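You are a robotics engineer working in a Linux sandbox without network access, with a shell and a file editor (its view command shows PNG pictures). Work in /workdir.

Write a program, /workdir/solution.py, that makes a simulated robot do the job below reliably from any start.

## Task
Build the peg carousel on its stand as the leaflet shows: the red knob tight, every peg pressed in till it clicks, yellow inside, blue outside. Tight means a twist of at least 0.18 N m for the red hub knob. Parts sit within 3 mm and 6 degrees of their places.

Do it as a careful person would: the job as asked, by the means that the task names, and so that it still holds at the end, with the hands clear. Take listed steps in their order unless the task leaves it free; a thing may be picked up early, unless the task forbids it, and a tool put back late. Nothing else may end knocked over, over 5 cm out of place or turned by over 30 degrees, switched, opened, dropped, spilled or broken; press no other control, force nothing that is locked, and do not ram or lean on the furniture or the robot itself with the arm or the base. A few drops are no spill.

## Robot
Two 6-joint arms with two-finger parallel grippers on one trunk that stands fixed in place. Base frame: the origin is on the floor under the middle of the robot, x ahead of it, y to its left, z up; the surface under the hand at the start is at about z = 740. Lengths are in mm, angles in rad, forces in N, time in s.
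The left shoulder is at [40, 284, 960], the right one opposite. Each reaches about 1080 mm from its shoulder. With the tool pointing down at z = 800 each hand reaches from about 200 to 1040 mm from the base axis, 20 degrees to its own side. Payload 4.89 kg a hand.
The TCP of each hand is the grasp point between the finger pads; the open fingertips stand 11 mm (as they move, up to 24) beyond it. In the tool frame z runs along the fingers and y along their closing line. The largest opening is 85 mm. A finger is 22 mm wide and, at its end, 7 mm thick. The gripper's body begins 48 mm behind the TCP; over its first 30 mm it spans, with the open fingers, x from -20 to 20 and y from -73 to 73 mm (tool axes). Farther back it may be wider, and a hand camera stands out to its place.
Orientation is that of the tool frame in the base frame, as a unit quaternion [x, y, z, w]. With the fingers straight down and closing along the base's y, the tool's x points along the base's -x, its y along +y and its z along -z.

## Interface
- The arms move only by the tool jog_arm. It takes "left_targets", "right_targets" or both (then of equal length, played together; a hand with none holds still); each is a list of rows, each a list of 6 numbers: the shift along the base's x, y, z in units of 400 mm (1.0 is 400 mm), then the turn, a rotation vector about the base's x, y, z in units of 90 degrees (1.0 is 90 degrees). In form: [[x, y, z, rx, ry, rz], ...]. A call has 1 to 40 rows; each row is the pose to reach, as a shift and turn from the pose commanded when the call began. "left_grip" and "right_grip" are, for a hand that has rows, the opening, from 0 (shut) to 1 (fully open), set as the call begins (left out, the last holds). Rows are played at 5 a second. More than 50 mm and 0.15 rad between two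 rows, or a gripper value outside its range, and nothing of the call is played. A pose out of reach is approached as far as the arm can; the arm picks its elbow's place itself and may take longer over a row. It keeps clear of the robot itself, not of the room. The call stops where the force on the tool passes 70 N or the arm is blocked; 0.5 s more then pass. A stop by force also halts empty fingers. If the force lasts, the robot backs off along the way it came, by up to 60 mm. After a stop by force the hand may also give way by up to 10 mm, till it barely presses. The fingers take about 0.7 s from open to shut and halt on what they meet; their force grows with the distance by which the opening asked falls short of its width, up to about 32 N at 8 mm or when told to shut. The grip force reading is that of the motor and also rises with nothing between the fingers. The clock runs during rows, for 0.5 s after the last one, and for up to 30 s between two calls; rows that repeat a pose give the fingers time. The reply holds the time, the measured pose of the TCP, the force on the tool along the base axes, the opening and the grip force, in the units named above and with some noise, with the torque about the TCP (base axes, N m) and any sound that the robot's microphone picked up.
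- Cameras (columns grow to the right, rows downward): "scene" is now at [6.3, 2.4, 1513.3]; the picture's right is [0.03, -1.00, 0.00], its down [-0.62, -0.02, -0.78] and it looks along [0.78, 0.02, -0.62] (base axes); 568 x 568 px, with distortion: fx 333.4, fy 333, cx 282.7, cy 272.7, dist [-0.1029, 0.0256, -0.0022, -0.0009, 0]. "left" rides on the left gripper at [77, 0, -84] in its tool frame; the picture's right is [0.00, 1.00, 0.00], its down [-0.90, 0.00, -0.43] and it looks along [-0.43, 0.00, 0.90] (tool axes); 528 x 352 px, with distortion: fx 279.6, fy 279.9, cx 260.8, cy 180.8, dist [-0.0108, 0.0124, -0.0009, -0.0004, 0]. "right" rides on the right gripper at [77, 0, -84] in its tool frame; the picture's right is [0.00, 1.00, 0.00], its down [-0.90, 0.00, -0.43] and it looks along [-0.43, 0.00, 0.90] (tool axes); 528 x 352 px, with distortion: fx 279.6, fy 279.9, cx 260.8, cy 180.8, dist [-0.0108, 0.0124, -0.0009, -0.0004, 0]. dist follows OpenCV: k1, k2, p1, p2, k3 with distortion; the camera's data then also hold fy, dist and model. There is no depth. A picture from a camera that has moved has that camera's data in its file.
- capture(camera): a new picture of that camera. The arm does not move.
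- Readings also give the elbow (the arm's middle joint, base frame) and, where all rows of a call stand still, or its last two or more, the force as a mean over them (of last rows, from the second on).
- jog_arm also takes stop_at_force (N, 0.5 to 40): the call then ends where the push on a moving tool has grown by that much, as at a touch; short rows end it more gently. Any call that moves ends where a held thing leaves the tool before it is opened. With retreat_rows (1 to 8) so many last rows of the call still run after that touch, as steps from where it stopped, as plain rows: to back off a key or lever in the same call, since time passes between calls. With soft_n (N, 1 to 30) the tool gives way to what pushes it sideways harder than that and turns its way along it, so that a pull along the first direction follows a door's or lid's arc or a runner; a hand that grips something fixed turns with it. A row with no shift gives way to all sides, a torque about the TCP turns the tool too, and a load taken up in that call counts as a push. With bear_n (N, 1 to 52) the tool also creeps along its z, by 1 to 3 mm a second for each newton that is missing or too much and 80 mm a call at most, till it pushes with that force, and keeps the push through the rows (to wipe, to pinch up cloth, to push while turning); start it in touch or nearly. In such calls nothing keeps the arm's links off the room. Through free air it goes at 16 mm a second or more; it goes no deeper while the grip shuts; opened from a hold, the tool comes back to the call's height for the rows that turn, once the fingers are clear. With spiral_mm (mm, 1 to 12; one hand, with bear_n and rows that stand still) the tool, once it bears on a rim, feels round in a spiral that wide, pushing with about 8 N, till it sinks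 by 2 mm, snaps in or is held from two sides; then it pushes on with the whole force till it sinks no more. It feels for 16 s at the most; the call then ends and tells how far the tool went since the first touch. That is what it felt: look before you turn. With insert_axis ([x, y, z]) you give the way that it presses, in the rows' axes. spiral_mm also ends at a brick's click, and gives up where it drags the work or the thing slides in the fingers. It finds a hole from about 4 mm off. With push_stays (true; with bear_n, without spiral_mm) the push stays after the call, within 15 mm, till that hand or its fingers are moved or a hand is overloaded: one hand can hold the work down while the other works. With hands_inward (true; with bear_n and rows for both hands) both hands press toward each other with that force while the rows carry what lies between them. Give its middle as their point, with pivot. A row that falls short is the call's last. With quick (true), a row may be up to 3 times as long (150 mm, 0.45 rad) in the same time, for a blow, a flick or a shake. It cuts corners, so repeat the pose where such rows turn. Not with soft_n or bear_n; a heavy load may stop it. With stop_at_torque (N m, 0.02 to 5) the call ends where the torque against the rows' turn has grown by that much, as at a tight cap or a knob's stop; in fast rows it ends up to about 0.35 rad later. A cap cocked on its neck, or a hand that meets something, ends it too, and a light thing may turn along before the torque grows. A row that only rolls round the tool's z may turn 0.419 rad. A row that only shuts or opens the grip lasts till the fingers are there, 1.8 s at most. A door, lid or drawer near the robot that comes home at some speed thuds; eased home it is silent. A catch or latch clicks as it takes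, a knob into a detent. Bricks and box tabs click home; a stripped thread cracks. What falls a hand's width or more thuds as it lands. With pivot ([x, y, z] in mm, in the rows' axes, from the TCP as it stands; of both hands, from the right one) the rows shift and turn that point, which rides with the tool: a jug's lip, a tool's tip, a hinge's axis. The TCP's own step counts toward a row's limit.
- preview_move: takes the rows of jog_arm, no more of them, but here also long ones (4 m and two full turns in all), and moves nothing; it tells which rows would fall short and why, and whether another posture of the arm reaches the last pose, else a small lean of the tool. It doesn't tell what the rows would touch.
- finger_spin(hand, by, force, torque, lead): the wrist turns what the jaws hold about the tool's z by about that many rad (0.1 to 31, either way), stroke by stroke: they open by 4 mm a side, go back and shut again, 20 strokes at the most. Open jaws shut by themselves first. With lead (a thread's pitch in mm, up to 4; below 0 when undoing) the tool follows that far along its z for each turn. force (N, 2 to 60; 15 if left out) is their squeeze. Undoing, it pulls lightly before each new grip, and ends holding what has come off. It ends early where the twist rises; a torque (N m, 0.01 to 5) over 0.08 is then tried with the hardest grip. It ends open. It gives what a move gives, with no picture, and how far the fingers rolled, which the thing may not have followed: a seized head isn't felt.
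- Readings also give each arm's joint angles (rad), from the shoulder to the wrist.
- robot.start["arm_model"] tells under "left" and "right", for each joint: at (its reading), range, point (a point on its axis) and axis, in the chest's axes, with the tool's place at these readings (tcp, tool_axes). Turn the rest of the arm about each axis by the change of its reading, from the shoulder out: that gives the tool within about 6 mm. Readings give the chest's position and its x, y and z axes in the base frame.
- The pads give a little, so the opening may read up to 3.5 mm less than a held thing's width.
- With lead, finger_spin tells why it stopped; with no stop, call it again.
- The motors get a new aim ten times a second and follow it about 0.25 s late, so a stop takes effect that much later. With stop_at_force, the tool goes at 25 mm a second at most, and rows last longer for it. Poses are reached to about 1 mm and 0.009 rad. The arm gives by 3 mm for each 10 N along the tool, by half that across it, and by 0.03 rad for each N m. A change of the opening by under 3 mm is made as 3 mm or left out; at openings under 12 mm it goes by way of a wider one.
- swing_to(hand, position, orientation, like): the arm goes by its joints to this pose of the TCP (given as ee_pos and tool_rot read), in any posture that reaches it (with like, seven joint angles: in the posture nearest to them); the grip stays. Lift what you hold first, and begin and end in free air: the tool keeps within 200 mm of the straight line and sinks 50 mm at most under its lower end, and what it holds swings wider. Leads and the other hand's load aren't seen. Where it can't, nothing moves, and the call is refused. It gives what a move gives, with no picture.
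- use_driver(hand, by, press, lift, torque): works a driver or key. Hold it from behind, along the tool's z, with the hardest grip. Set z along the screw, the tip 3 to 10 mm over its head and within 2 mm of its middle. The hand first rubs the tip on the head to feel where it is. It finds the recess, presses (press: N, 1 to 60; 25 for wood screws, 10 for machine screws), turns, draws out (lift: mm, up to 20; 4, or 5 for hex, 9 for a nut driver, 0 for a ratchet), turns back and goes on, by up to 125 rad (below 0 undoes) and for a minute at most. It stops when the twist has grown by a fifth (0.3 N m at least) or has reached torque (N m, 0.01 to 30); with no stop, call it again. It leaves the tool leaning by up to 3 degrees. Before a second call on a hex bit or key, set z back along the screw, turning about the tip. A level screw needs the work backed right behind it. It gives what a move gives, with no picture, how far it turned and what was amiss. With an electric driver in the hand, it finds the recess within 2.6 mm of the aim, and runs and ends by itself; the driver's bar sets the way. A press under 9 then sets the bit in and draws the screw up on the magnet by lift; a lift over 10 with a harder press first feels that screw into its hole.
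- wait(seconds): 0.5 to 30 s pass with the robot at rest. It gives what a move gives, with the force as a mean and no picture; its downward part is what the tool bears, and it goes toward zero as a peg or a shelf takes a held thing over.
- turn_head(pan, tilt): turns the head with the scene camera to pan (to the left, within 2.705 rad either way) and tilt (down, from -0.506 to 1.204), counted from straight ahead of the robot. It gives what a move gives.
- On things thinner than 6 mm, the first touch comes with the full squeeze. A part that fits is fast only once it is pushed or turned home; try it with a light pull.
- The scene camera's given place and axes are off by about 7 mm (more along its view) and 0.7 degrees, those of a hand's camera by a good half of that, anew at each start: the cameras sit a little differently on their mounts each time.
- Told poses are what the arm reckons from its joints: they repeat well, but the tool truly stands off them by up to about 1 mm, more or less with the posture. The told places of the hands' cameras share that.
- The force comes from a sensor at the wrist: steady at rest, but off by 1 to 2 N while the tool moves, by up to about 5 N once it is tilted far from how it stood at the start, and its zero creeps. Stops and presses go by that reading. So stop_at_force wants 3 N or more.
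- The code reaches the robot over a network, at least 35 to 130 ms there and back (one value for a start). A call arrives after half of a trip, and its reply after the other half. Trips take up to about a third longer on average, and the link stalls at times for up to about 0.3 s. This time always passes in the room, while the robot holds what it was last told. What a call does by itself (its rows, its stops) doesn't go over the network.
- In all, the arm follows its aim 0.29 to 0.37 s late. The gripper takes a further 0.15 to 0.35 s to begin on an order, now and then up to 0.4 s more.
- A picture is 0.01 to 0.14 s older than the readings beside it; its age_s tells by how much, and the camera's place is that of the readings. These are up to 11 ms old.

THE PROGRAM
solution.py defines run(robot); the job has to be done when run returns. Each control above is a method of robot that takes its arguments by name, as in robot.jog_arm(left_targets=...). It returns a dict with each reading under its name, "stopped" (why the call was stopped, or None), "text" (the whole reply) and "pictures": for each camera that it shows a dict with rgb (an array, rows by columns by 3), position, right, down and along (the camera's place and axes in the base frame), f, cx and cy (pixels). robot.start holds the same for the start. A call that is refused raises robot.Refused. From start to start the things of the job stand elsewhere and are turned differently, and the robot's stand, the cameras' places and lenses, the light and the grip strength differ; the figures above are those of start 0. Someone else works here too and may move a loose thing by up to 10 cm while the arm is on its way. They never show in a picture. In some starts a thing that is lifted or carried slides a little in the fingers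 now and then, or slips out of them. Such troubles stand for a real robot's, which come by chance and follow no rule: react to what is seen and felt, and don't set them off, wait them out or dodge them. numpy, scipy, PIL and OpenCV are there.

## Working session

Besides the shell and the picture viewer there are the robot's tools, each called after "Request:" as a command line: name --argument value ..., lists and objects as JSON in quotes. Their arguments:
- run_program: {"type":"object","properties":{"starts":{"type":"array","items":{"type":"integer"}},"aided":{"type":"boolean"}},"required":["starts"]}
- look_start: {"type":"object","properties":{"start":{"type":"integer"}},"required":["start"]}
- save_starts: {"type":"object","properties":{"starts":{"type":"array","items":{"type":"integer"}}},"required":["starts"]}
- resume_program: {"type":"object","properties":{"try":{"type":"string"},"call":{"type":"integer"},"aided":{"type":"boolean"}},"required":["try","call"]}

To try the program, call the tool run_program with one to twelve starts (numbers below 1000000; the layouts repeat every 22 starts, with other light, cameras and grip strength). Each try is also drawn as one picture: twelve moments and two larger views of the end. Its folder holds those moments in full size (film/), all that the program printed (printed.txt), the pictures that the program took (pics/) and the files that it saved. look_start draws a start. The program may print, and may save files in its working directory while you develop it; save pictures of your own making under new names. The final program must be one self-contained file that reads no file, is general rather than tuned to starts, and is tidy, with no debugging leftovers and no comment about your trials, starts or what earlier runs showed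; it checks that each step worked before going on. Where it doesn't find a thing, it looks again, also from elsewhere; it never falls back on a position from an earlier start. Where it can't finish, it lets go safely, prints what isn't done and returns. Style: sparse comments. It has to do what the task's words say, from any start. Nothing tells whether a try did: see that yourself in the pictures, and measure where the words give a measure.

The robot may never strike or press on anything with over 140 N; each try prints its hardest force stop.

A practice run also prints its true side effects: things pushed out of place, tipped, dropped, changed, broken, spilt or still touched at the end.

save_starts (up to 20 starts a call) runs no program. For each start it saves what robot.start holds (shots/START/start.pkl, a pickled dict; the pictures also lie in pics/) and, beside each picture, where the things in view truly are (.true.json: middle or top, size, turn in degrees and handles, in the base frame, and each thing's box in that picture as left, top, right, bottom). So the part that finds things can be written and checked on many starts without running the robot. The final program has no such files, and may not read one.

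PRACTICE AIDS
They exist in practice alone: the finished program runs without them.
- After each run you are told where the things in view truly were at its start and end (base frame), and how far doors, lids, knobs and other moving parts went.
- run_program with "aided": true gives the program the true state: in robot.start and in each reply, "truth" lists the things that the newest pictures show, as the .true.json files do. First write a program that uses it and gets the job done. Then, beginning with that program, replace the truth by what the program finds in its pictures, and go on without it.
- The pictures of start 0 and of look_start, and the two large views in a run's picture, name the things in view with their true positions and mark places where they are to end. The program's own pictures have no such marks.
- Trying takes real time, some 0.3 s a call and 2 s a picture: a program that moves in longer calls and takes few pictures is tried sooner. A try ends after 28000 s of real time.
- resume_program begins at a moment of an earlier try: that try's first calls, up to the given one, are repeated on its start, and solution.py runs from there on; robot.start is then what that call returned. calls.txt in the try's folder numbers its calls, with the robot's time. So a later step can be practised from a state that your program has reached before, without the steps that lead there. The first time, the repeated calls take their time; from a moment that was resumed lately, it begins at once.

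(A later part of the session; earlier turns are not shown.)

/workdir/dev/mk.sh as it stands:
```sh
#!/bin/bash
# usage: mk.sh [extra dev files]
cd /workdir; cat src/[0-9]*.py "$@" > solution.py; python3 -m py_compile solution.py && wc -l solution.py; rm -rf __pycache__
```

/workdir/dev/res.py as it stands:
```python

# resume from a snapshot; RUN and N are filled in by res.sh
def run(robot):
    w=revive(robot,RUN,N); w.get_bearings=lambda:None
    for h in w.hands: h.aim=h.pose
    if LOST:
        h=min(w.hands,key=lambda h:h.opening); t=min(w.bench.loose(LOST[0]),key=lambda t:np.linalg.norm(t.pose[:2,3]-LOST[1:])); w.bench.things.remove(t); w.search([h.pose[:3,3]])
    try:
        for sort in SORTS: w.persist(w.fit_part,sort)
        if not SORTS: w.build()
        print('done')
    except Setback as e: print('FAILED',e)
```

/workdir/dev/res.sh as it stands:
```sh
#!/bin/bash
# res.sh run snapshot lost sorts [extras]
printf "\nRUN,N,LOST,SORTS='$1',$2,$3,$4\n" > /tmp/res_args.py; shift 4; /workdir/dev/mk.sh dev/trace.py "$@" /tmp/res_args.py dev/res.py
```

```bash
cd /workdir && cat src/47_plan.py
```

```text
WIDTH = {"arm": 12.0, "disc": 31.0, "knob": 31.5, "peg": 12.0}
OPEN = {"arm": 20.0, "disc": 44.0, "knob": 45.0, "peg": 24.0}
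STANDOFF = {"arm": 30.0, "disc": 34.0, "knob": 30.0, "peg": 42.0}
LIFT = {"arm": 22.0, "disc": 36.0, "knob": 22.0, "peg": 19.0}
HANDLES = {"arm": [(18, 0, 12), (114, 0, 12), (0, 0, EYE_HEIGHT), (131, 0, SOCKET_HEIGHT)],
           "disc": circle(36, 3, n=8), "knob": [(0, 0, KNOB_HEIGHT)], "peg": np.zeros((0, 3)),
           "block": box_points((-52, 0, 52), (-30, 30), (BLOCK_HEIGHT,))}
Way = namedtuple("Way", "cost part hand grasp goal")
HOVER = 18.0
BLOCK_LEEWAY = 38.0
SHUT = gripper_balls(0)
LEANS = np.arange(-55, 51, 5) * DEG
# How a fallen part is put down to bring it nearer to upright. An arm, let go past its balance, tips the rest of the way.
RIGHTED = {("arm", 1): laid("arm", 15, 39), ("arm", 2): laid("arm", 15, -39), ("arm", 3): laid("arm", 17, 129),
           ("knob", 1): RESTS["knob"][0], ("knob", 2): RESTS["knob"][1],
           ("peg", 1): RESTS["peg"][0], ("peg", 2): RESTS["peg"][0]}


def pinch(yaw, lean, lowest, level, width):
    """A tool pose with the fingers down to lowest, and their pads centred on the z axis at level."""
    sin, cos, height = abs(np.sin(lean)), np.cos(lean), level - lowest
    back = -11 * cos - height * sin / cos
    front = min(-11 * cos + height * cos / max(sin, 1e-6), back + 22 / cos)
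    tips = (-np.sign(lean) * (back + front) / 2, 0, lowest + 11 * sin)
    return flat(0, 0, 0, yaw) @ tool_pose(tips, 0, lean) @ flat(0, 0, -fingertip(width))


@cache
def grasps(kind, rest):
    """Tool poses in the frame of a part that rests in this way, and what speaks against each."""
    found, all_round = [], kind in ("disc", "knob") and not rest
    for lean, yaw in itertools.product(LEANS, np.arange(0, 2, 1 / 16 if all_round else 1) * np.pi):
        if all_round:
            found.append((pinch(yaw, lean, 5, 12, 31), 0))
        elif kind == "knob":
            head = apply(RESTS[kind][rest], MIDDLES[kind])
            found.append((tool_pose(head, yaw, lean) @ flat(0, 0, 2 - fingertip(31)), 0))
            found.append((pinch(yaw, lean, 2, 9, 31), 10))
        elif kind == "arm":
            grasp = pinch(yaw, lean, 9.5, 14, 12) if rest else pinch(yaw, lean, 2.5, 11, 12)
            found += [(flat(x, 0, 0) @ grasp, 2 * yaw + extra) for x, extra in ((-26, 0), (32, 30), (-43, 30))]
        elif rest:
            found += [(flat(x, 0, 0) @ pinch(yaw, lean, 2, 11, 12), abs(x - 16)) for x in (16, 26, 0, -14)]
        else:
            found += [(pinch(yaw, lean, lowest, lowest + 14, 12), lowest - 44) for lowest in (44, 55)]
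    return inverse(RESTS[kind][rest]) @ np.array([pose for pose, _ in found]), np.array([cost for _, cost in found])


def backed(T, kind):
    """Where the open fingers stand before they slide over a thing."""
    along = T[..., :3, 2]
    return shifted(T, along * STANDOFF[kind] / np.minimum(along[..., 2:], -0.6))


def cheapest(cost):
    return np.unravel_index(cost.argmin(), cost.shape) if np.isfinite(cost).any() else None


class Reach:
    """What it costs each hand to hold a part with each grasp at each of some poses."""

    def __init__(self, planner, part, poses, upright=False, among=slice(None), without=()):
        self.hands, kind = planner.hands, part.kind
        self.grasps, cost = (values[among] for values in grasps(kind, part.rest))
        self.tools = np.array(poses)[:, None] @ self.grasps
        self.stages = np.array([self.tools, backed(self.tools, kind), shifted(self.tools, LIFT[kind] * UP)])
        lean = np.arccos(np.minimum(-self.tools[..., 2, 2], 1)) / DEG
        self.cost = np.array([cost + lean + self.strain(hand) for hand in self.hands])
        self.cost[:, lean > (1 if upright else 62)] = np.inf
        self.obstacles = [planner.obstacles(hand, [part, *without], parked=True) for hand in self.hands]
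        self.balls, self.checked = gripper_balls(OPEN[kind]), set()

    def strain(self, hand):
        q = hand.kin.joints(self.tools)
        within = hand.kin.reaches(self.stages, 0.05).all(0)
        strain = 30 * np.maximum(0.6 - q[..., 2], 0) + 4 * np.maximum(abs(q[..., 5]) - 1.6, 0) + abs(q[..., 5])
        return np.where(within, strain, np.inf)

    def confirm(self, h, p, g):
        """Whether an entry stands as it is; one that is cramped gets dearer."""
        if (h, p, g) in self.checked:
            return True
        self.checked.add((h, p, g))
        room = np.inf
        for T in self.stages[:, p, g]:
            if room > 0:
                room = min(room, self.hands[h].room(T, self.balls, self.obstacles[h]))
        if room < 1.5:
            self.cost[h, p, g] += 25 if room > 0 else np.inf
        return room >= 1.5

    def least(self):
        while (best := cheapest(self.cost)) and not self.confirm(*best):
            pass
        return self.cost.min()

    def best_grasps(self, count=10):
        best = set()
        for h, cost in enumerate(self.cost):
            order = np.argwhere(np.isfinite(cost))[np.argsort(cost[np.isfinite(cost)])]
            found = set()
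            for p, g in order:
                if len(found) < count and g not in found and (self.confirm(h, p, g) or np.isfinite(cost[p, g])):
                    found.add(g)
            best |= found
        return best


class Planner:
    def __init__(self, bench, hands):
        self.bench, self.hands = bench, hands

    @staticmethod
    def parked(hand):
        return tool_pose((400, 560 if hand.side == "left" else -560, 1100), 0)

    def obstacles(self, hand, without=(), parked=False):
        other = self.hands[self.hands[0] is hand]
        pose = self.parked(other) if parked else other.pose
        things = [t for t in self.bench.things + self.bench.doubted if t not in without and t is not hand.held]
        return Obstacles(things, np.vstack([carried(pose, other.load()), other.links(pose)]))

    def route(self, hand, goal, opening=None):
        """Rows to a pose that keep clear of everything, or None. The room asked for grows away from both ends."""
        kin, balls, obstacles = hand.kin, hand.load(), self.obstacles(hand)
        if opening is not None:
            balls = np.vstack([balls, gripper_balls(opening)])
        ends = [(T, min(hand.room(T, balls, obstacles), 6) - 2) for T in (hand.aim, goal)]

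        def clear(stops, margin):
            for a, b in zip(stops, stops[1:]):
                for T in kin.sweep(a, b, 0.5):
                    needed = min(room + margin / 180 * np.dot(gap_between(T, end), (1, 100)) for end, room in ends)
                    if hand.room(T, balls, obstacles) < min(needed, margin):
                        return False
            return True

        def way_up(T, level, margin):
            away = unit((T[:3, 3] - self.bench.stand.middle) * (1, 1, 0))
            for shift in (None, -50 * T[:3, 2], 40 * away + 15 * UP, 90 * away + 15 * UP):
                stops = [T] if shift is None else [T, shifted(T, shift)]
                stops += [kin.raised(stops[-1], level)] if level > stops[-1][2, 3] else []
                if kin.reaches(np.array(stops))[1:].all() and clear(stops, margin):
                    return stops
            return None

        for margin, height in itertools.product((22, 10), (0, 150, 200, 260, 330, 400)):
            up, down = (way_up(T, TABLE + height, margin) for T in (hand.aim, goal))
            if up and down and clear([up[-1], down[-1]], margin):
                stops = up + down[::-1]
                return np.concatenate([kin.sweep(a, b, margin / 22) for a, b in zip(stops, stops[1:])] + [[goal]])
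        return None

    def viewpoints(self, hand, point, distance, yaw=0.0, lean=0.0, aside=0.0, firm=1.0, unlike=()):
        """Tool poses that show a point, the best first. yaw counts from the line out of the shoulder."""
        out, hub = np.arctan2(*(point - hand.kin.shoulder)[1::-1]), self.bench.stand.middle
        poses, costs = [], []
        for y, l in itertools.product(np.arange(-165, 166, 15) * DEG, np.arange(-60, 61, 10) * DEG):
            centred = tool_pose(point, out + y, l)
            for tilt, farther in itertools.product((0, -0.2, 0.25), (0, 50, 110)):
                ray = unit(CAMERA_AXIS + (tilt, aside, 0))
                poses.append(shifted(centred, -centred[:3, :3] @ (CAMERA_PLACE + (distance + farther) * ray)))
                costs.append(firm * (abs(y - yaw) + abs(l - lean)) + abs(tilt) + farther / 200)
        poses = np.array(poses)
        sights = unit(poses[:, :3, 3] + poses[:, :3, :3] @ CAMERA_PLACE - point)
        costs += np.arccos(np.minimum(sights[:, 2], 1)) ** 2
        for view in unlike:
            costs += 3 * np.maximum(0.45 - np.linalg.norm(sights - unit(view.eye - point), axis=1), 0)
        if point[2] < hub[2] - 30:
            past_rim = point + sights * (hub[2] - point[2]) / np.maximum(sights[:, 2:], 0.1) - hub
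            costs += np.maximum(STAND_RADIUS + 45 - np.linalg.norm(past_rim, axis=1), 0) / 12
        poses = poses[np.argsort(costs)]
        balls, obstacles = gripper_balls(85), self.obstacles(hand)
        poses = poses[hand.kin.reaches(poses, 0.08) & (poses[:, 2, 3] > TABLE + 140)]
        return (T for T in poses if hand.room(T, balls, obstacles) > 24)

    def uncluttered(self, part, poses):
        clutter = Obstacles([t for kind in RESTS for t in self.bench.loose(kind) if t is not part])
        return [pose for pose in poses if clutter.room(carried(pose, BALLS[part.kind]), 1, -np.inf) > 0]

    def carry(self, part, goals, upright=False):
        """The best way to take a part to one of these poses, or None."""
        goals = self.uncluttered(part, goals)
        if not goals:
            return None
        here, there = Reach(self, part, [part.pose]), Reach(self, part, goals, upright)
        while best := cheapest(here.cost + there.cost):
            h, p, g = best
            if here.confirm(h, 0, g) and there.confirm(h, p, g):
                return Way(here.cost[h, 0, g] + there.cost[best], part, self.hands[h], here.grasps[g], goals[p])
        return None

    def stopover(self, part, goals, upright=False):
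        """Like carry, but to a resting place from which another grasp gets it to a goal."""
        goals = self.uncluttered(part, goals)
        taking = goals and Reach(self, part, [part.pose]).best_grasps()
        giving = taking and Reach(self, part, goals, upright).best_grasps()
        spots = giving and self.resting_places(part, RESTS[part.kind][part.rest])
        if not spots:
            return None
        among = sorted(taking | giving)
        here, between = Reach(self, part, [part.pose], among=among), Reach(self, part, spots, among=among)
        there = Reach(self, part, goals, upright, among)
        while True:
            first, second = here.cost + between.cost, between.cost + 2 * there.cost.min(1, keepdims=True)
            total = first.min((0, 2)) + second.min((0, 2)) + np.arange(len(spots)) * 10 / len(spots)
            if not np.isfinite(total).any():
                return None
            s = total.argmin()
            (h, g), (h2, g2) = cheapest(first[:, s]), cheapest(second[:, s])
            if (here.confirm(h, 0, g) and there.confirm(h2, there.cost[h2, :, g2].argmin(), g2)
                    and between.confirm(h, s, g) and between.confirm(h2, s, g2)):
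                return Way(total[s], part, self.hands[h], here.grasps[g], spots[s])

    def righting(self, part):
        """The next move toward standing a fallen part up again, or None."""
        if (part.kind, part.rest) not in RIGHTED:
            return None
        goals = self.resting_places(part, RIGHTED[part.kind, part.rest], 60.0)[:300]
        return self.carry(part, goals) or self.stopover(part, goals)

    def clearing(self, part):
        """A way to take a peg that hems a part in to a hole farther off, or None."""
        def apart(pose):
            return round(np.linalg.norm(pose[:2, 3] - part.middle[:2]))

        pegs = [peg for peg in self.bench.loose("peg") if peg is not part and not peg.rest]
        pegs.sort(key=lambda peg: apart(peg.pose))
        groups = (pegs[:count] for count in range(len(pegs) + 1))
        in_the_way = next((g for g in groups if Reach(self, part, [part.pose], without=g).least() < np.inf), [])
        for peg in reversed(in_the_way):
            holes = sorted(self.resting_places(peg, RESTS["peg"][0]), key=apart, reverse=True)
            for distance, poses in itertools.groupby(holes, apart):
                if distance > apart(peg.pose) + 10 and (way := self.carry(peg, list(poses))):
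                    return way
        return None

    def resting_places(self, part, rest, spacing=35.0):
        """Free holes of the block for an upright peg, else free spots on the table, the nearest first."""
        bench = self.bench
        if rest is RESTS["peg"][0]:
            holes = [hole for hole in bench.holes() if not bench.peg_in(hole)]
            return self.uncluttered(part, [pose for hole in holes for pose in turned_round(hole, 8)])
        points = level_grid(bench.stand.middle, 480, spacing, TABLE).reshape(-1, 3)
        points = points[bench.on_bare_table(points, 30) & (np.linalg.norm(points[:, :2], axis=1) < 900)]
        points = points[np.argsort(np.linalg.norm(points - part.middle, axis=1))]
        if not len(points):
            return []
        turns = 12 if part.kind == "arm" or part.rest else 4
        poses = np.array([pose @ rest for point in points for pose in turned_round(frame(point), turns)])
        balls, obstacles = BALLS[part.kind], Obstacles([t for t in bench.things if t is not part])
        spread = np.einsum("pij,bj->pbi", poses[:, :3, :3], balls[:, :3]) + poses[:, None, :3, 3]
        poses = poses[bench.on_bare_table(spread, 26).all(1)]
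        return [pose for pose in poses if obstacles.room(carried(pose, balls), 35, -np.inf) >= 35]

    def touches(self, thing, points):
        """Hands, and poses in which their shut fingertips touch a thing from above at one of these points."""
        options = []
        for hand, point in itertools.product(self.hands, points):
            out = np.arctan2(*(point - hand.kin.shoulder)[1::-1])
            angles = list(itertools.product(np.arange(-165, 166, 15) * DEG, LEANS))
            poses = np.array([shifted(pinch(out + yaw, lean, 0, 0.01, 0), point) for yaw, lean in angles])
            within = hand.kin.reaches(poses, 0.05) & hand.kin.reaches(shifted(poses, HOVER * UP), 0.05)
            options += [(abs(lean) + abs(np.sin(yaw)) / 3 + abs(yaw) / 20, hand, pose)
                        for (yaw, lean), pose, ok in zip(angles, poses, within) if ok]
        obstacles = {hand: self.obstacles(hand, [thing], parked=True) for hand in self.hands}
        options.sort(key=lambda option: option[0])
        return ((hand, pose) for _, hand, pose in options
                if all(hand.room(T, SHUT, obstacles[hand]) > 2 for T in (pose, shifted(pose, HOVER * UP))))

    def drag(self, part):
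        """What to draw over the table to get at a part, with which hand, from which pose and how far, or None."""
        bench, hub = self.bench, self.bench.stand.middle
        thing = next((block for block in bench.all("block") if part in bench.riders(block)), part)
        moving, home = [thing, *bench.riders(thing)], thing.pose
        others, balls = Obstacles([t for t in bench.things if t not in moving]), carried(home, BALLS[thing.kind])
        needed = min(others.room(balls, 5, -np.inf), 4) - 1

        def prospect(pull):
            bench.move(thing, shifted(home, pull))
            cost = Reach(self, part, [part.pose]).least()
            distance = min(np.linalg.norm(part.middle - hand.kin.shoulder) for hand in self.hands)
            bench.move(thing, home)
            return min(cost, 200) + distance / 5

        def allowed(pull):
            if thing is not part and np.linalg.norm(thing.dragged + pull) > BLOCK_LEEWAY:
                return False
            if thing.middle[2] > hub[2] and np.linalg.norm(thing.middle + pull - hub) > STAND_RADIUS - 20:
                return False
            return all(others.room(balls + np.r_[k / 5 * pull, 0], 5, -np.inf) > needed for k in range(1, 6))

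        lengths = (75, 40) if thing is part and thing.middle[2] < TABLE + 20 else (22, 15)
        pulls = [pull for length in lengths for pull in circle(length, 0, n=12) if allowed(pull)]
        tops = balls[:, :3] + balls[:, 3:] * UP
        handles = tops[tops[:, 2] > tops[:, 2].max() - 3][::2] if thing.rest else apply(home, HANDLES[thing.kind])
        touches = list(itertools.islice(self.touches(thing, handles), 40))
        for pull, (hand, start) in itertools.product(sorted(pulls, key=prospect), touches):
            path, obstacles = straight(start, shifted(start, pull), 12), self.obstacles(hand, moving, parked=True)
            if hand.kin.reaches(shifted(path, HOVER * UP)).all() and all(hand.room(T, SHUT, obstacles) > 2 for T in path):
                return thing, hand, start, pull
        return None
```

```bash
cd /workdir && cat src/50_job.py
```

```text
# How far above its seat a part meets its pin, post or hole, and how far once it has gone on or in.
MOUTH = {"arm": PIN_TOP, "disc": POST_TOP - DISC_SEAT, "knob": POST_TOP - KNOB_SEAT + 1, "peg": STEM}
ENTERED = {"arm": 2.5, "disc": 2.5, "knob": 10.0, "peg": 8.0}


def has_entered(part, goal):
    offset = part.pose[:3, 3] - goal[:3, 3]
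    return np.hypot(*offset[:2]) < 4 and abs(offset[2]) < ENTERED[part.kind] and gap_between(part.pose, goal)[1] < 0.22


class Worker:
    """Looking, travelling and handling, common to all steps of the job."""

    def __init__(self, robot):
        self.robot = robot
        self.hands = [Hand(robot, side) for side in ("left", "right")]
        self.bench = self.planner = None

    def travel(self, hand, goal, opening=None):
        path = self.planner.route(hand, goal, opening)
        if path is None:
            raise Setback(f"the {hand.side} hand has no clear way")
        if not hand.play(path, opening) or gap_between(hand.pose, goal)[0] > 5:
            hand.aim = hand.pose
            raise Setback(f"the {hand.side} hand was stopped on its way")

    def park(self, hand):
        if gap_between(hand.aim, Planner.parked(hand))[0] > 5:
            self.travel(hand, Planner.parked(hand))

    def make_way_for(self, hand):
        self.park(self.hands[self.hands[0] is hand])

    def nearer_hand(self, point):
        return min(self.hands, key=lambda hand: np.linalg.norm(point - hand.kin.shoulder))

    def look_at(self, point, distance, hand=None, **wishes):
        """A list with one view of a point, or with none if no hand can be brought there."""
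        hand = hand or self.nearer_hand(point)
        self.make_way_for(hand)
        for pose in itertools.islice(self.planner.viewpoints(hand, point, distance, **wishes), 5):
            if self.planner.route(hand, pose, 85) is not None:
                self.travel(hand, pose, 85)
                return [hand.look()]
        return []

    def look_round(self, point, distance):
        views = []
        for yaw in (-70, 0, 70):
            views += self.look_at(point, distance, yaw=yaw * DEG, unlike=views)
        return views

    def look_aside(self, hand):
        """A view from a little to one side, or None if there is no room."""
        balls, obstacles = hand.load(), self.planner.obstacles(hand)
        for up, aside in itertools.product((0, 25), (22, -22)):
            pose = shifted(hand.aim, aside * hand.aim[:3, 1] + up * UP)
            if hand.kin.reaches(pose) and hand.room(pose, balls, obstacles) > 4 and hand.line(pose, 12):
                return hand.look()
        return None

    def find_stand(self):
        views = [View(self.robot.start["pictures"][hand.side], hand.pose, hand.opening) for hand in self.hands]
        for (x, y, yaw), (hand, side) in itertools.product(((620, 400, 0), (620, 330, -0.7), (520, 520, 0.7)),
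                                                           zip(self.hands, (1, -1))):
            place, score = spot_stand(views)
            if score > 0.4:
                self.bench = Bench(frame(place))
                self.planner = Planner(self.bench, self.hands)
                return
            hand.play(hand.kin.sweep(hand.aim, tool_pose((x, side * y, 1150), side * yaw, 40 * DEG)))
            views.append(hand.look())
        raise Setback("the stand is not to be seen")

    def calibrate(self, hand):
        """Finds the stand's pose, and how this hand's camera sits and shows colours."""
        stand, views = self.bench.stand, []
        for distance, yaw, lean, aside in ((300, 0, -20, 0.3), (300, -50, 0, -0.3), (220, -105, 0, 0.15),
                                           (210, 0, 10, 0.0), (300, 50, 0, 0.3), (220, 105, 0, -0.15)):
            views += self.look_at(stand.middle, distance, hand, yaw=yaw * DEG, lean=lean * DEG, aside=aside, firm=3)
        if len(views) < 3:
            raise Setback(f"the {hand.side} hand cannot get a look at the stand")
        mount, pose, share = calibrate(views, frame(spot_stand(views)[0]))
        if share < 0.5:
            raise Setback("the stand is not where it seemed to be")
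        hand.mount, hand.gain = mount, hand.gain * white_balance(views, pose)
        if self.bench.fitted("arm"):
            self.bench.move(stand, flat(*pose[:3, 3], yaw_of(stand.pose)))
            return
        far_right = self.bench.facing - 30 * DEG
        yaw = far_right + wrap(hub_yaw(views, pose) - far_right, 60 * DEG)
        stand.pose, _ = fit_pose(lambda at, reach: [shape_edges(view, at, LUGS, "lug", reach) for view in views],
                                 pose @ flat(0, 0, 0, yaw), (0, 0, 0, 0, 0, 0.05), (2, 1.5))
        for view in views:
            view.rgb *= np.float32(white_balance([view], pose))
            self.bench.map_ground(view)

    def around_stand(self, bearings, radius):
        angles = self.bench.facing + np.array(bearings) * DEG
        return [self.bench.stand.middle + (radius * np.cos(a), radius * np.sin(a), -STAND_HEIGHT) for a in angles]

    def survey(self, point, hand=None):
        views = self.look_at(np.r_[point[:2], TABLE], 330, hand, firm=0.15)
        for view in views:
            self.bench.notice(view)
        return views

    def get_bearings(self):
        if not self.bench:
            self.find_stand()
        for hand, side in zip(self.hands[::-1], (-1, 1)):
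            self.calibrate(hand)
            for point in self.around_stand(side * np.array([115, 85, 50]), 310):
                self.survey(point, hand)
        self.bench.find_leaflet()
        self.search([block.middle for block in self.bench.all("block")])

    def search(self, likely):
        """Looks at these places, then all round, till every part is accounted for."""
        bench = self.bench
        points = [bench.stand.middle, *self.around_stand((-140, -100, -65, -30, 30, 65, 100, 140, 180), 260),
                  *self.around_stand((125, 95, 65, 40, -40, -65, -95, -125), 450),
                  *self.around_stand((-60, -100, -140, 180, 140, 100, 60), 135)]
        if likely:
            points.sort(key=lambda point: np.linalg.norm(point - likely[0]))
        for point in likely + points:
            overview = self.survey(point) if bench.missing() else []
            for sort in bench.missing() if overview else ():
                spot = bench.spot_stray(overview, *sort) if sort in bench.missing() else None
                views = [] if spot is None else self.look_round(spot[:3, 3], 240)
                for view in views:
                    bench.notice(view)
                if views and sort in bench.missing():
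                    bench.notice_stray(views, *sort, spot)
        bench.doubted.clear()

    def find_again(self, thing):
        self.bench.doubt(thing)
        self.search([thing.middle])

    def refit_stand(self, views):
        stand = self.bench.stand
        masks = [self.bench.hidden(view, stand) for view in views]
        pose, share = fit_pose(lambda at, reach: [ring_edges(v, at, reach, mask) for v, mask in zip(views, masks)],
                               stand.pose, (5, 5, 0, 0, 0, 0))
        if share < 0.35:
            raise Setback("the stand is not where it was", stand)
        self.bench.move(stand, pose)

    def pick(self, way):
        """Closes the fingers on a part, after a last look at it."""
        hand, part, grasp = way.hand, way.part, way.grasp
        self.make_way_for(hand)
        self.travel(hand, backed(part.pose @ grasp, part.kind), OPEN[part.kind])
        give = (4, 4, 0, 0, 0, 0.05 if part.kind == "arm" or part.rest else 0)
        view = hand.look()
        if self.bench.in_view(view, part) > 0.3:
            pose, share = self.bench.fit([view], part, give, (9, 5, 3, 2), frame(part.middle))
            if share < (0.4 if part.rest else 0.55):
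                raise Setback(f"the {part.name} is not where it was", part)
            part.pose = pose
        hand.line(backed(part.pose @ grasp, part.kind))
        if not hand.line(part.pose @ grasp, stop_at_force=6):
            if gap_between(hand.pose, part.pose @ grasp)[0] > 2.5:
                raise Setback(f"the fingers met something beside the {part.name}", part)
            hand.line(shifted(hand.pose, 1.5 * UP))
        hand.set_opening(0)
        if not -4 < hand.opening - WIDTH[part.kind] < 6:
            raise Setback(f"the fingers did not close on the {part.name}", part)
        pose, share = self.bench.fit([hand.look()], part, give, axes=frame(part.middle))
        part.pose = pose if share > 0.55 else hand.pose @ inverse(grasp)
        hand.take(part)

    @staticmethod
    def lift(hand):
        if not hand.line(shifted(hand.aim, LIFT[hand.held.kind] * UP), stop_at_force=20):
            part, hand.held = hand.held, None
            raise Setback(f"the {part.name} did not come up", part)

    def check_grip(self, hand, view):
        """Finds how the held part sits in the fingers now."""
        part = hand.held
        if hand.is_empty():
            raise Setback(f"the {part.name} has slipped out")
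        pose, share = self.bench.fit([view], part, (0.5, 0.5, 0, 0, 0, 0), (3, 2))
        if share < 0.75:
            pads = hand.pose @ flat(0, 0, 12)
            slid, better = self.bench.fit([view], part, (3, 0.3, 5, 0.005, 0.1, 0.005), (12, 8, 5, 3, 2), pads)
            pose = slid if better > share + 0.15 else pose
        part.pose = pose
        hand.take(part)

    @staticmethod
    def lower(hand, goal, force=5):
        """Lowers the held part till it touches, and returns how far above the goal that is."""
        hand.line(hand.over(goal, -9), stop_at_force=force)
        if hand.is_empty():
            raise Setback(f"the {hand.held.name} has slipped out")
        return hand.held.pose[2, 3] - goal[2, 3]

    def slip_on(self, hand, goal):
        """Lowers the held part into or onto its seat, feeling round if it stops on the rim."""
        part = hand.held
        hand.line(hand.over(goal, MOUTH[part.kind] + 3))
        if self.lower(hand, goal) > ENTERED[part.kind]:
            hand.play([hand.aim] * 2, bear_n=6, spiral_mm=3, insert_axis=[0, 0, -1])
            hand.ease()
            if hand.is_empty() or part.pose[2, 3] - goal[2, 3] > ENTERED[part.kind]:
                hand.line(hand.over(goal, LIFT[part.kind]), 8)
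                raise Setback(f"the {part.name} did not go in")

    def tap_in(self, hand, hole):
        """Feels for a hole of the block by tapping with the held peg, since a spiral would drag the block along."""
        aside = hand.aim[:3, 1]
        taps = itertools.product(np.arange(-5, 6) * 1.7, (0, -1.5, 1.5))
        for x, y in sorted(taps, key=lambda tap: np.hypot(tap[0], 3 * tap[1])):
            spot = shifted(hole, x * np.cross(aside, UP) + y * aside)
            hand.line(hand.over(spot, STEM + 4))
            if self.lower(hand, spot) < 5:
                return
        hand.line(hand.over(hole, LIFT["peg"]), 8)
        raise Setback(f"the {hand.held.name} did not go into the block")

    @staticmethod
    def let_go(hand):
        kind, hand.held = hand.held.kind, None
        one_finger_below = abs(hand.pose[2, 1]) > 0.4
        hand.set_opening(hand.opening + 3.5 if one_finger_below else OPEN[kind])
        hand.line(backed(hand.aim, kind), 12)

    def set_down(self, hand, spot):
        part = hand.held
        self.travel(hand, hand.over(spot, LIFT[part.kind]))
        self.check_grip(hand, hand.look())
        if part.kind == "peg" and not part.rest:
            self.tap_in(hand, spot)
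        else:
            self.lower(hand, spot, 4)
        self.let_go(hand)
        part.pose = spot

    def shift(self, way):
        """Takes a part to a resting place, if there is a way, and tells whether it did."""
        if way:
            fallen = way.part.rest
            self.pick(way)
            self.lift(way.hand)
            self.set_down(way.hand, way.goal)
            if fallen and way.part.kind != "peg":
                self.find_again(way.part)
        return bool(way)

    def drag(self, part):
        """Draws a part, or the block it stands in, a little way with the fingertips, and tells whether it did."""
        plan = self.planner.drag(part)
        if plan:
            thing, hand, start, pull = plan
            self.make_way_for(hand)
            self.travel(hand, shifted(start, HOVER * UP), 0)
            if not hand.line(shifted(start, -5 * UP), stop_at_force=3):
                pressed = shifted(hand.pose, -(5 if thing.kind == "block" else 2) * UP)
                hand.play([pressed, *straight(pressed, shifted(pressed, pull), 5)], stop_at_force=30)
            hand.line(shifted(hand.pose, HOVER * UP), 8)
            self.bench.move(thing, shifted(thing.pose, pull))
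            thing.dragged += pull
            self.find_again(part)
        return bool(plan)

    def put_away(self, hand):
        """Sets the held part down where there is room, or else on what lies below it."""
        part, balls, obstacles = hand.held, hand.load(), self.planner.obstacles(hand)

        def suits(spot):
            down, up = (hand.over(spot, height) for height in (0, LIFT[part.kind]))
            return (hand.kin.reaches(np.array([down, up]), 0.05).all() and hand.room(up, balls, obstacles) > 4
                    and hand.room(down, gripper_balls(OPEN[part.kind]), obstacles) > 0)

        with suppress(Setback, StopIteration):
            self.set_down(hand, next(filter(suits, self.planner.resting_places(part, RESTS[part.kind][part.rest]))))
        if hand.held and not hand.is_empty():
            hand.line(shifted(hand.aim, (TABLE - hand.aim[2, 3]) * UP), stop_at_force=4)
            self.let_go(hand)

    def free_hands(self):
        """Empties the hands and takes them out from among the things. Returns the parts that they had."""
        parts = [hand.held for hand in self.hands if hand.held]
        for hand in self.hands:
            if hand.held and not hand.is_empty():
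                self.put_away(hand)
            if hand.held:
                self.bench.things.remove(hand.held)
                hand.held = None
            if hand.room(hand.pose, hand.load(), self.planner.obstacles(hand)) < 6:
                hand.ease()
                hand.set_opening(hand.opening + 5)
                hand.line(backed(hand.aim, "peg"), 10)
        return parts

    def recover(self, doubted):
        parts = self.free_hands()
        if doubted is self.bench.stand:
            self.calibrate(self.nearer_hand(doubted.middle))
        elif doubted:
            parts.append(doubted)
        for part in parts:
            self.bench.doubt(part)
        self.search([part.middle for part in parts])
```

```bash
cd /workdir && cat src/60_steps.py; cat dev/trace.py dev/lg.sh dev/ev.sh dev/sub.py dev/v.py
```

```text
SEATS = {
    ("arm", "white"): [pose @ flat(PIN_CIRCLE, 0, ARM_SEAT) for pose in turned_round(np.eye(4), 6)],
    ("disc", "teal"): turned_round(flat(0, 0, DISC_SEAT), 16),
    ("knob", "red"): turned_round(flat(0, 0, KNOB_SEAT), 16),
    **{("peg", colour): turned_round(flat(x, 0, SOCKET_HEIGHT - STEM), 2) for colour, x in SOCKETS.items()},
}
KNOB_TORQUE, KNOB_PITCH = 0.3, 1.25
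HARDEST_PRESS = 50.0


class Job(Worker):
    def persist(self, step, *arguments):
        setback = None
        for _ in range(7):
            try:
                if setback and self.bench:
                    self.recover(setback.thing)
                return step(*arguments)
            except Setback as latest:
                setback = latest
        raise setback

    def fetch(self, sort, goals):
        """Grips a loose part so that it can be taken to one of these poses, moving it first if need be."""
        bench, planner, upright = self.bench, self.planner, sort[0] == "knob"

        def rank(way):
            # What lies on top goes first, and so do pegs that the growing carousel would hem in.
            distance = min(np.linalg.norm(way.part.middle - bench.stand.middle), 270)
            return way.cost - 10 * way.part.middle[2] + (distance if way.part.kind == "peg" else 0)

        for _ in range(12):
            parts = sorted(bench.loose(*sort), key=lambda part: np.linalg.norm(part.middle[:2]))
            if any(self.shift(planner.righting(part)) for part in parts if part.rest):
                continue
            standing = [part for part in parts if not part.rest]
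            ways = [planner.carry(part, [g for g in goals if has_entered(part, g)] or goals, upright) for part in standing]
            if any(ways):
                way = min(filter(None, ways), key=rank)
                self.pick(way)
                return way
            if not (any(self.shift(planner.stopover(part, goals, upright)) for part in standing)
                    or any(self.shift(planner.clearing(part)) for part in parts) or any(map(self.drag, parts))):
                break
        raise Setback(f"no {sort[1]} {sort[0]} can be found and reached", next(iter(bench.loose(*sort)), None))

    def fit_part(self, sort):
        bench, kind = self.bench, sort[0]
        vacant = [(base, seat) for base in (bench.fitted("arm") if kind == "peg" else [bench.stand]) for seat in SEATS[sort]
                  if all(gap_between(base.pose @ seat, part.pose)[0] > 10 for part in bench.fitted(kind))]
        goals = [base.pose @ seat for base, seat in vacant]
        way = self.fetch(sort, goals)
        hand, part = way.hand, way.part
        base, seat = next(place for place, goal in zip(vacant, goals) if goal is way.goal)
        if not has_entered(part, way.goal):
            self.lift(hand)
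            self.travel(hand, hand.over(way.goal, LIFT[kind]))
            view = hand.look()
            if kind == "peg" and bench.in_view(view, base, circle(7, STEM) + seat[:3, 3]) < 0.7:
                view = self.look_aside(hand) or view
            self.check_grip(hand, view)
            self.refit_stand([view])
            if kind == "peg":
                self.refit_arm([view], base)
            self.slip_on(hand, base.pose @ seat)
        if kind == "peg":
            self.click_in(hand, base, seat)
        elif kind == "knob":
            self.tighten(hand, base.pose @ seat)
        else:
            self.leave(hand, base.pose @ seat)
        part.pose, part.fitted_to = base.pose @ seat, base

    def leave(self, hand, goal):
        """Lets the held part go, and sees that it stays at its goal."""
        part = hand.held
        self.let_go(hand)
        part.pose = goal
        pose, share = self.bench.fit([hand.look()], part, (2, 2, 0, 0, 0, 0.03), yaws=(0, -3, 3))
        if share < 0.5 or gap_between(pose, goal)[0] > 2.8:
            raise Setback(f"the {part.name} does not sit in its place", part)

    def tighten(self, hand, seat):
        knob, hand.held = hand.held, None
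        height = knob.pose[2, 3] - seat[2, 3]
        for _ in range(9):
            hand.spin(12.5, torque=KNOB_TORQUE, lead=KNOB_PITCH)
            tight = "torque asked" in hand.stopped
            knob.pose = shifted(seat, max(height - 2, 0) * UP)
            knob.pose, share = self.bench.fit([hand.look()], knob, (0.2, 0.2, 5, 0, 0, 0), (8, 5, 3, 2))
            height = knob.pose[2, 3] - seat[2, 3]
            if share < 0.3:
                raise Setback("the red knob has come off its post", knob)
            if tight and height < 2.5:
                hand.line(backed(hand.aim, "knob"), 12)
                return
            place = seat[:3, 3] + (max(height + 2, 4.5) + fingertip(WIDTH["knob"])) * UP
            hand.line(shifted(hand.aim, place - hand.aim[:3, 3]), opening=OPEN["knob"])
            if tight:
                # It binds before it is home: ease it off, and turn it on again.
                hand.spin(-1.5, lead=-KNOB_PITCH)
        raise Setback("the red knob does not get tight", knob)

    @staticmethod
    def press(hand, lowest):
        """Presses down till it clicks, and tells whether it did."""
        clicks = hand.clicks
        for _ in range(14):
            if hand.clicks > clicks or hand.force[2] > HARDEST_PRESS or hand.pose[2, 3] < lowest:
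                break
            hand.line(shifted(hand.aim, -2.5 * UP))
        if hand.clicks > clicks and hand.force[2] < 15:
            hand.line(shifted(hand.aim, -2.5 * UP))
        hand.ease()
        return hand.clicks > clicks

    def click_in(self, hand, arm, seat):
        peg = hand.held
        clicked = self.press(hand, hand.over(arm.pose @ seat, -5)[2, 3])
        if clicked:
            self.straighten(hand, arm, seat)
        self.let_go(hand)
        if not clicked:
            self.push_home(peg, arm.pose @ seat)

    def push_home(self, peg, goal):
        """Presses on a peg's top, where the grip alone could not make it click."""
        peg.pose = shifted(goal, 5 * UP)
        hand, home = next(self.planner.touches(peg, [apply(goal, (0, 0, PEG_HEIGHT))]), (None, None))
        if hand:
            self.make_way_for(hand)
            self.travel(hand, shifted(home, HOVER * UP), 0)
            touched = not hand.line(shifted(home, -3 * UP), stop_at_force=4)
            is_home = touched and (self.press(hand, home[2, 3] - 3) or abs(hand.pose[2, 3] - home[2, 3]) < 1.8)
            hand.line(shifted(home, HOVER * UP), 10)
            if is_home:
                return
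        raise Setback(f"the {peg.name} does not click", peg)

    def slot_of(self, arm):
        slots = self.bench.stand.pose @ np.array(SEATS["arm", "white"])
        return min(slots, key=lambda slot: gap_between(slot, arm.pose)[0])

    def refit_arm(self, views, arm):
        """Finds how an arm is turned within the play of its slot."""
        turned = wrap(yaw_of(arm.pose) - yaw_of(self.slot_of(arm))) / DEG
        pose, share = self.bench.fit(views, arm, (0.3, 0.3, 0, 0, 0, 0.03), yaws=(0, *(np.arange(-4, 5, 2) - turned)))
        if share > 0.6:
            self.bench.move(arm, pose)

    def straighten(self, hand, arm, seat):
        """Swings an arm to the middle of its slot by the held peg, which sits in it."""
        slot, peg = self.slot_of(arm), hand.held.pose
        shift = ((slot @ seat)[:3, 3] - peg[:3, 3]) @ slot[:3, 1] * slot[:3, 1]
        turn = wrap(yaw_of(slot) - yaw_of(peg), np.pi)
        hand.line(frame(peg[:3, 3] + shift, turn * UP) @ frame(-peg[:3, 3]) @ hand.pose, 3, stop_at_force=15)
        self.bench.move(arm, slot)

    def inspect(self):
        """Looks the carousel over, sets crooked arms straight, and tells whether all was as it should be."""
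        bench = self.bench
        views = self.look_round(bench.stand.middle, 280)
        self.refit_stand(views)
        for arm in bench.fitted("arm"):
            self.refit_arm(views, arm)
        for peg in bench.fitted("peg"):
            shown = [bench.shows(view, peg, peg.colour) for view in views if bench.in_view(view, peg) > 0.7]
            if len(shown) > 1 and max(shown) < 0.15:
                raise Setback(f"a {peg.name} has come out", peg)
        for peg in bench.fitted("peg", "blue"):
            arm = peg.fitted_to
            if gap_between(arm.pose, self.slot_of(arm))[1] > 1.0 * DEG and (way := self.planner.carry(peg, [peg.pose])):
                seat = inverse(arm.pose) @ peg.pose
                self.pick(way)
                self.straighten(way.hand, arm, seat)
                self.let_go(way.hand)
                peg.pose = arm.pose @ seat
                return False
        return True

    def undone(self):
        fitted = {sort: len(self.bench.fitted(*sort)) if self.bench else 0 for sort in STOCK}
        return {sort: count - fitted[sort] for sort, count in STOCK.items() if fitted[sort] < count}

    def build(self):
        self.persist(self.get_bearings)
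        for _ in range(12):
            for sort, count in self.undone().items():
                if sort[0] == "peg":
                    self.persist(self.inspect)
                for _ in range(count):
                    self.persist(self.fit_part, sort)
            if self.persist(self.inspect) and not self.undone():
                return
        raise Setback("an arm stays crooked in its slot")

    def stand_clear(self):
        if self.bench:
            self.free_hands()
            for hand in self.hands:
                self.park(hand)


def run(robot):
    job, faults = Job(robot), []
    for step in (job.build, job.stand_clear):
        try:
            step()
        except Setback as setback:
            faults.append(str(setback))
    faults += [f"{count} x {colour} {kind} not fitted" for (kind, colour), count in job.undone().items()]
    print(f"Not done: {'; '.join(faults)}." if faults else "The carousel is built.")


import pickle,time,traceback,warnings; warnings.filterwarnings("ignore","Gimbal")
np.set_printoptions(precision=2,suppress=True,linewidth=220)
_LOG=open('log.txt','w',buffering=1); _VIEWS=[]; _ST={'t':0,'n':0}
def log(*a): print('%4d %6.1f'%(_ST['n'],_ST['t']),*a,file=_LOG)
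def P6(T): return '%s rpy%s'%(T[:3,3],Rotation.from_matrix(T[:3,:3]).as_euler('xyz',degrees=True).round(1))
class Spy:
    def __init__(s,r): s._r=r; s.start=r.start; s.Refused=r.Refused
    def __getattr__(s,name):
        f=getattr(s._r,name)
        def call(**k):
            _ST['n']+=1
            try: r=f(**k)
            except s.Refused as e: log('REFUSED',name,e); raise
            if name=='capture': return r
            _ST['t']=r.get('t',_ST['t']); side=k.get('hand') or ('left' if 'left_targets' in k else 'right')
            keys=tuple(x+':' for x in r); extra=[l for l in r['text'].split('\n') if l and not l.startswith(('t:','left_','right_','chest','head pan','truth','left joints allow','right joints allow'))]
            log('   ',name[:4],side[0],len(k.get(side+'_targets',())),{a:(round(b,2) if isinstance(b,float) else b) for a,b in k.items() if 'targets' not in a and a!='hand'} or '','p',r[side+'_ee_pos'],'F',r[side+'_wrist_force'],'o',r[side+'_opening'],' | '.join(extra).replace('the force on the tool changed by as much as was asked; the commanded pose now lies on the row\'s line, as far along as the tool got','FORCE'))
            _ST['r']=r
            return r
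        return call
def _wrap(owner,name,before=None,after=None):
    f=owner[name] if isinstance(owner,dict) else getattr(owner,name,None)
    if f is None: return
    def g(*a,**k):
        if before: log(name,before(*a,**k))
        t=time.process_time()
        try: r=f(*a,**k)
        except Setback as e: log('SETBACK in',name,e); raise
        if after: log('  ',name,after(r,*a,**k),'(%.1fs)'%(time.process_time()-t) if time.process_time()-t>0.5 else '')
        return r
    if isinstance(owner,dict): owner[name]=g
    else: setattr(owner,name,g)
def _look(v,h):
    _VIEWS.append(dict(n=_ST['n'],side=h.side,tool=h.pose,opening=h.opening,mount=h.mount,gain=h.gain,held=h.held and (h.held.kind,h.held.colour,h.held.pose),things=[(t.kind,t.colour,t.pose,bool(t.fitted_to)) for t in _ST['w'].bench.things] if _ST.get('w') and _ST['w'].bench else []))
    pickle.dump(_VIEWS,open('views.pkl','wb')); return h.side
_wrap(Hand,'look',None,_look)
_wrap(globals(),'fit_pose',None,lambda r,m,pose,*a,**k:'share %.2f moved %s'%(r[1],P6(inverse(pose)@r[0])) if not _ST.get('quiet') else '')
_wrap(globals(),'calibrate',None,lambda r,*a:'mount %s stand %s share %.2f'%(r[0]*(1,1,1,57.3,57.3,57.3),r[1][:3,3],r[2]))
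_n=Bench.notice; _l=log
def _notice(s,*a,**k):
    global log
    log=lambda *a:None
    try: r=_n(s,*a,**k)
    finally: log=_l
    log('   notice loose',{k:len(s.loose(k)) for k in('arm','disc','knob','peg')}); return r
Bench.notice=_notice
_wrap(Worker,'__init__',lambda s,*a:_ST.update(w=s))
_wrap(Worker,'pick',lambda s,w:'%s %s rest %d %s lean %.0f'%(w.hand.side,w.part.name,w.part.rest,P6(w.part.pose),np.arcsin((w.part.pose@w.grasp)[2,0])/-DEG))
_wrap(Worker,'set_down',lambda s,h,spot,*a,**k:P6(spot))
_wrap(Worker,'slip_on',lambda s,h,spot,*a,**k:P6(spot))
def _quiet(name,after):
    f=getattr(Bench,name)
    def g(s,*a,**k):
        global log
        old=log; log=lambda *a:None; p0=getattr(a[1],'pose',None)
        try: r=f(s,*a,**k)
        finally: log=old
        log('  ',name,after(r,s,p0,*a,**k)); return r
    setattr(Bench,name,g)
_quiet('fit',lambda r,s,p0,v,t,*a,**k:'%s share %.2f moved %s'%(t.kind,r[1],P6(inverse(p0)@r[0])))
_quiet('spot_stray',lambda r,*a:r is not None and P6(r))
_quiet('notice_stray',lambda r,s,*a:'missing %s last %s rest %d %s'%(s.missing(),s.things[-1].name,s.things[-1].rest,P6(s.things[-1].pose)))
_STATES={}
def snap(w):
    B=w.bench; T=B.things
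    _STATES[_ST['n']]=dict(things=[(t.kind,t.pose,t.colour,T.index(t.fitted_to) if t.fitted_to in T else None) for t in T],grid=B.grid[160,160],facing=B.facing,bare=np.packbits(B.bare>0.7),hands=[(h.mount,h.gain,h.aim) for h in w.hands])
    pickle.dump(_STATES,open('states.pkl','wb')); return '====='
def restore(w,d):
    T=[Thing(*t[:3]) for t in d['things']]
    for t,e in zip(T,d['things']): t.fitted_to=None if e[3] is None else T[e[3]]
    w.bench=B=Bench(frame(d['grid'])); B.stand=T[0]; B.things=T; B.facing=d['facing']; B.bare[:]=np.unpackbits(d['bare'])[:B.bare.size].reshape(B.bare.shape); w.planner=Planner(B,w.hands)
    for h,e in zip(w.hands,d['hands']): h.mount,h.gain,h.aim=e
def revive(robot,run,n):
    w=Job(Spy(robot)); _ST['n']=n; restore(w,pickle.load(open(f'/workdir/runs/{run}/states.pkl','rb'))[n]); return w
for _name in ('drag','recover','tighten','inspect','check_grip','leave','push_home','put_away','straighten','search'): _wrap(Job,_name,lambda *a,**k:'')
for _name in ('clearing','righting','stopover','drag'): _wrap(Planner,_name,None,lambda r,s,p,*a:'PLAN %s %s %s'%(p.name,p.middle.round(),bool(r)))
_lw=Worker.lower
def _lower(*a,**k): r=_lw(*a,**k); log('   lower HEIGHT %.1f'%r); return r
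Worker.lower=staticmethod(_lower)
_wrap(Job,'fit_part',lambda s,sort:'%s %s'%(sort,snap(s)))
_wrap(Job,'inspect',None,lambda r,s:'ARMS %s'%np.array([wrap(yaw_of(a.pose)-yaw_of(s.slot_of(a)))/DEG for a in s.bench.fitted('arm')]).round(1))
#!/bin/bash
# lg.sh run from to [pattern to drop]
awk -v a=$2 -v b=$3 '$1>=a && $1<=b' /workdir/runs/$1/log.txt | grep -vE "look (left|right)|${4:-zzzz}" | sed 's/  */ /g; s/^ *//; s/^\([0-9]*\) [0-9.]* /\1 /' | cut -c1-${W:-170}
#!/bin/bash
# notable events of runs
for d in "$@"; do echo "== $d"; grep -nE "SETBACK in (fit_part|inspect|recover)|stray|INJECT|ARMS|push_home|put_away|drag|REFUSED|leant|heard: [^s]|left the|slid|spiral|stopped|cpu|touch" $d/log.txt | grep -vE "FORCE$|torque asked" | cut -c1-${W:-230}; done
def sub(f,*pairs):
    f='/workdir/'+f; s=open(f).read()
    for a,b in zip(pairs[::2],pairs[1::2]):
        assert a in s,(f,a); s=s.replace(a,b)
    open(f,'w').write(s)
def between(f,a,b,new):
    f='/workdir/'+f; s=open(f).read(); i=s.index(a); j=s.index(b,i) if b else len(s); open(f,'w').write(s[:i]+new+s[j:])
# usage: v.py run scale cols overlay n...
exec(open('/workdir/dev/data.py').read())
run=sys.argv[1]; R=rec(run); N=[min(R,key=lambda k:abs(k-int(n))) for n in sys.argv[5:]]
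sheet([drawn(run,n,float(sys.argv[2]),int(sys.argv[4])) for n in N],int(sys.argv[3]),'/tmp/a.png')
```

```bash
cd /workdir && dev/res.sh 015_start2 55 "('arm',817,465)" "[('arm','white')]*4"; cat dev/data.py; ls runs | tail -12
```

```text
1918 solution.py
import pickle,glob,sys,time
for f in sorted(glob.glob('/workdir/src/[0-4]*.py')): exec(compile(open(f).read(),f,'exec'))
np.set_printoptions(precision=2,suppress=True,linewidth=200)
STARTS=[1,2,3,5,7,8,9,12,14,16,18,19]
def raw(s): return pickle.load(open(f'/workdir/runs/006_start{s}/views.pkl','rb'))
def views(s): return {k:View(d['pic'],d['tool'],d['opening']) for k,d in raw(s).items()}
def sheet(ims,cols,out,scale=1):
    ims=[np.clip(i,0,255).astype(np.uint8) for i in ims]; ims=[np.dstack([i]*3) if i.ndim==2 else i for i in ims]
    ims=[cv2.resize(i,None,fx=scale,fy=scale,interpolation=cv2.INTER_AREA if scale<1 else cv2.INTER_CUBIC) for i in ims]
    H=max(i.shape[0] for i in ims);W=max(i.shape[1] for i in ims)
    ims=[np.pad(i,((0,H-i.shape[0]),(0,W-i.shape[1]),(0,0))) for i in ims]
    while len(ims)%cols: ims.append(ims[0]*0)
    cv2.imwrite(out,np.vstack([np.hstack(ims[i:i+cols]) for i in range(0,len(ims),cols)])[...,::-1])
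def calviews(s):
    C=pickle.load(open('/workdir/dev/cal.pkl','rb')); V=views(s)
    for k,v in V.items(): x=C[s,k[0]]; v.remount(np.r_[x[3:6],x[6:9]/300])
    return V,flat(*C[s,'l'][:3])
def old(n,run='004_start0'):
    x0=np.load('/workdir/dev/x0.npy'); d=pickle.load(open(f'/workdir/runs/{run}/{n}.pkl','rb')); side='left' if n[0] in 'LAG' else 'right'; r=d['r']
    x=x0[8:14] if side=='left' else x0[14:20]
    return View(d['pic'],frame(r[side+'_ee_pos'],Rotation.from_quat(r[side+'_tool_rot']).as_rotvec()),r[side+'_opening'],np.r_[x[:3],x[3:]/200])
def plane(o,u,w,a0,a1,b0,b1,res):
    A,B=np.meshgrid(np.arange(a0,a1,res),np.arange(b1,b0,-res)); return np.array(o,float)+A[...,None]*u+B[...,None]*w
def grid(im,a0,b1,res,step=5):
    im=np.ascontiguousarray(np.clip(im,0,255).astype(np.uint8)); h,w=im.shape[:2]
    for k in range(-200,200,step):
        x=int(round((k-a0)/res)); y=int(round((b1-k)/res))
        if 0<=x<w: im[::8,x]=(255,0,0); k%(2*step) or cv2.putText(im,str(k),(x+1,10),0,0.35,(255,0,255),1)
        if 0<=y<h: im[y,::8]=(255,0,0); k%(2*step) or cv2.putText(im,str(k),(0,y-2),0,0.35,(255,0,255),1)
    return im
import json
def rec(run): return {d['n']:d for d in pickle.load(open(f'/workdir/runs/{run}/views.pkl','rb'))}
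_REC={}
def rview(run,n):
    R=_REC.get(run) or _REC.setdefault(run,rec(run)); d=R[n]; F=sorted([f for f in glob.glob(f'/workdir/runs/{run}/pics/*t.png') if '/000_' not in f],key=lambda f:int(f.split('/')[-1].split('_')[0]))
    assert len(F)==len(R),(len(F),len(R))
    b=F[list(R).index(n)][:-4]; p=json.load(open(b+'.json')); p['rgb']=cv2.imread(b+'.png')[...,::-1]
    return View(p,d['tool'],d['opening'],d['mount'],d['gain'])
def drawn(run,n,scale=1,over=True):
    v=rview(run,n); im=cv2.resize(np.clip(v.rgb,0,255).astype(np.uint8),None,fx=scale,fy=scale,interpolation=cv2.INTER_CUBIC)
    for k,c,p,pl in _REC[run][n]['things'] if over else ():
        for sh in () if k in('stand','leaflet') else BODIES[k] if p[2,2]<.7 else FACES.get(k,BODIES[k]):
            px=(v.project(apply(p,sh))+0.5)*scale-0.5
            if abs(px).max()<3000: cv2.polylines(im,[cv2.convexHull(np.round(px*8).astype(np.int32))],True,(255,0,255),1,cv2.LINE_AA,3)
    im=np.ascontiguousarray(im[::-1,::-1]); cv2.putText(im,str(n),(4,16),0,0.6,(255,255,0),2); return im
def state(run,n):
    d=rec(run)[n]
    class Rb: start=pickle.load(open('/workdir/shots/0/start.pkl','rb'))
    T=[]
    for k,c,p,pl in d['things']: t=Thing(k,p,c); t.fitted_to=T[0] if pl else None; T.append(t)
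    B=Bench(T[0].pose); B.things=[B.stand]+T[1:]; H=[Hand(Rb,x) for x in('left','right')]
    for h in H: h.pose=h.aim=Planner.parked(h)
    h=H[d['side']=='right']; h.pose=h.aim=d['tool']; h.opening=d['opening']
    if d['held']: h.take(min([t for t in T if t.kind==d['held'][0]],key=lambda t:gap_between(t.pose,d['held'][2])[0]))
    return B,Planner(B,H),h
class Rb: pass
def bench_of(s):
    V,H=calviews(s); rb=Rb(); rb.start=pickle.load(open(f'/workdir/shots/{s}/start.pkl','rb'))
    H=H@flat(0,0,0,hub_yaw([v for k,v in V.items() if 'cal' in k],H))
    for side in 'lr':
        g=white_balance([v for k,v in V.items() if 'cal' in k and k[0]==side],H)
        for k,v in V.items():
            if k[0]==side: v.rgb*=np.float32(g)
    B=Bench(H); P=Planner(B,[Hand(rb,x) for x in('left','right')])
    for k,v in V.items(): B.notice(v) if 'sur' in k else B.map_ground(v)
    B.find_leaflet(); return B,P,V
COL=dict(white=(255,255,255),teal=(0,200,200),red=(255,40,40),blue=(60,90,255),yellow=(255,230,0),wood=(200,150,80))
def top(B,label='',sc=0.5):
    W,Hh=int(1300*sc),int(850*sc); ys,xs=np.meshgrid(650-np.arange(W)/sc,1350-np.arange(Hh)/sc)
    bare=View.pick(B.bare,(np.stack([xs,ys],-1)-B.grid[0,0,:2])[...,::-1]/4); im=np.ascontiguousarray((bare[...,None]*(40,80,50)).astype(np.uint8))
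    px=lambda p:np.round(np.c_[(650-p[:,1])*sc,(1350-p[:,0])*sc]).astype(np.int32)
    for y in(-420,420):
        for r in (900,1000,1100): cv2.circle(im,tuple(px(np.array([[60,y]]))[0].tolist()),int(r*sc),(70,70,70),1)
    for t in B.things:
        for s in SOLIDS[t.kind][:1 if t.kind=='leaflet' else 9]: cv2.polylines(im,[cv2.convexHull(px(apply(t.pose,corners(s))))],True,COL[t.colour],1)
    cv2.putText(im,str(label),(5,20),0,0.7,(255,255,0),2); return im
def crop(run,n,p,half=40,scale=3,over=False):
    v=rview(run,n); im=drawn(run,n,scale,over)[::-1,::-1]; c=np.round((v.project(np.array(p,float))+0.5)*scale).astype(int); h=int(half*scale)
    im=np.pad(im,((h,h),(h,h),(0,0))); c=np.clip(c,0,[im.shape[1]-2*h,im.shape[0]-2*h]); im=np.ascontiguousarray(im[c[1]:c[1]+2*h,c[0]:c[0]+2*h][::-1,::-1]); cv2.putText(im,str(n),(4,16),0,0.5,(255,255,0),1); return im
013_start5
013_start7
014_start10
014_start11
014_start4
014_start6
015_start10
015_start13
015_start15
015_start17
015_start2
015_start6
```

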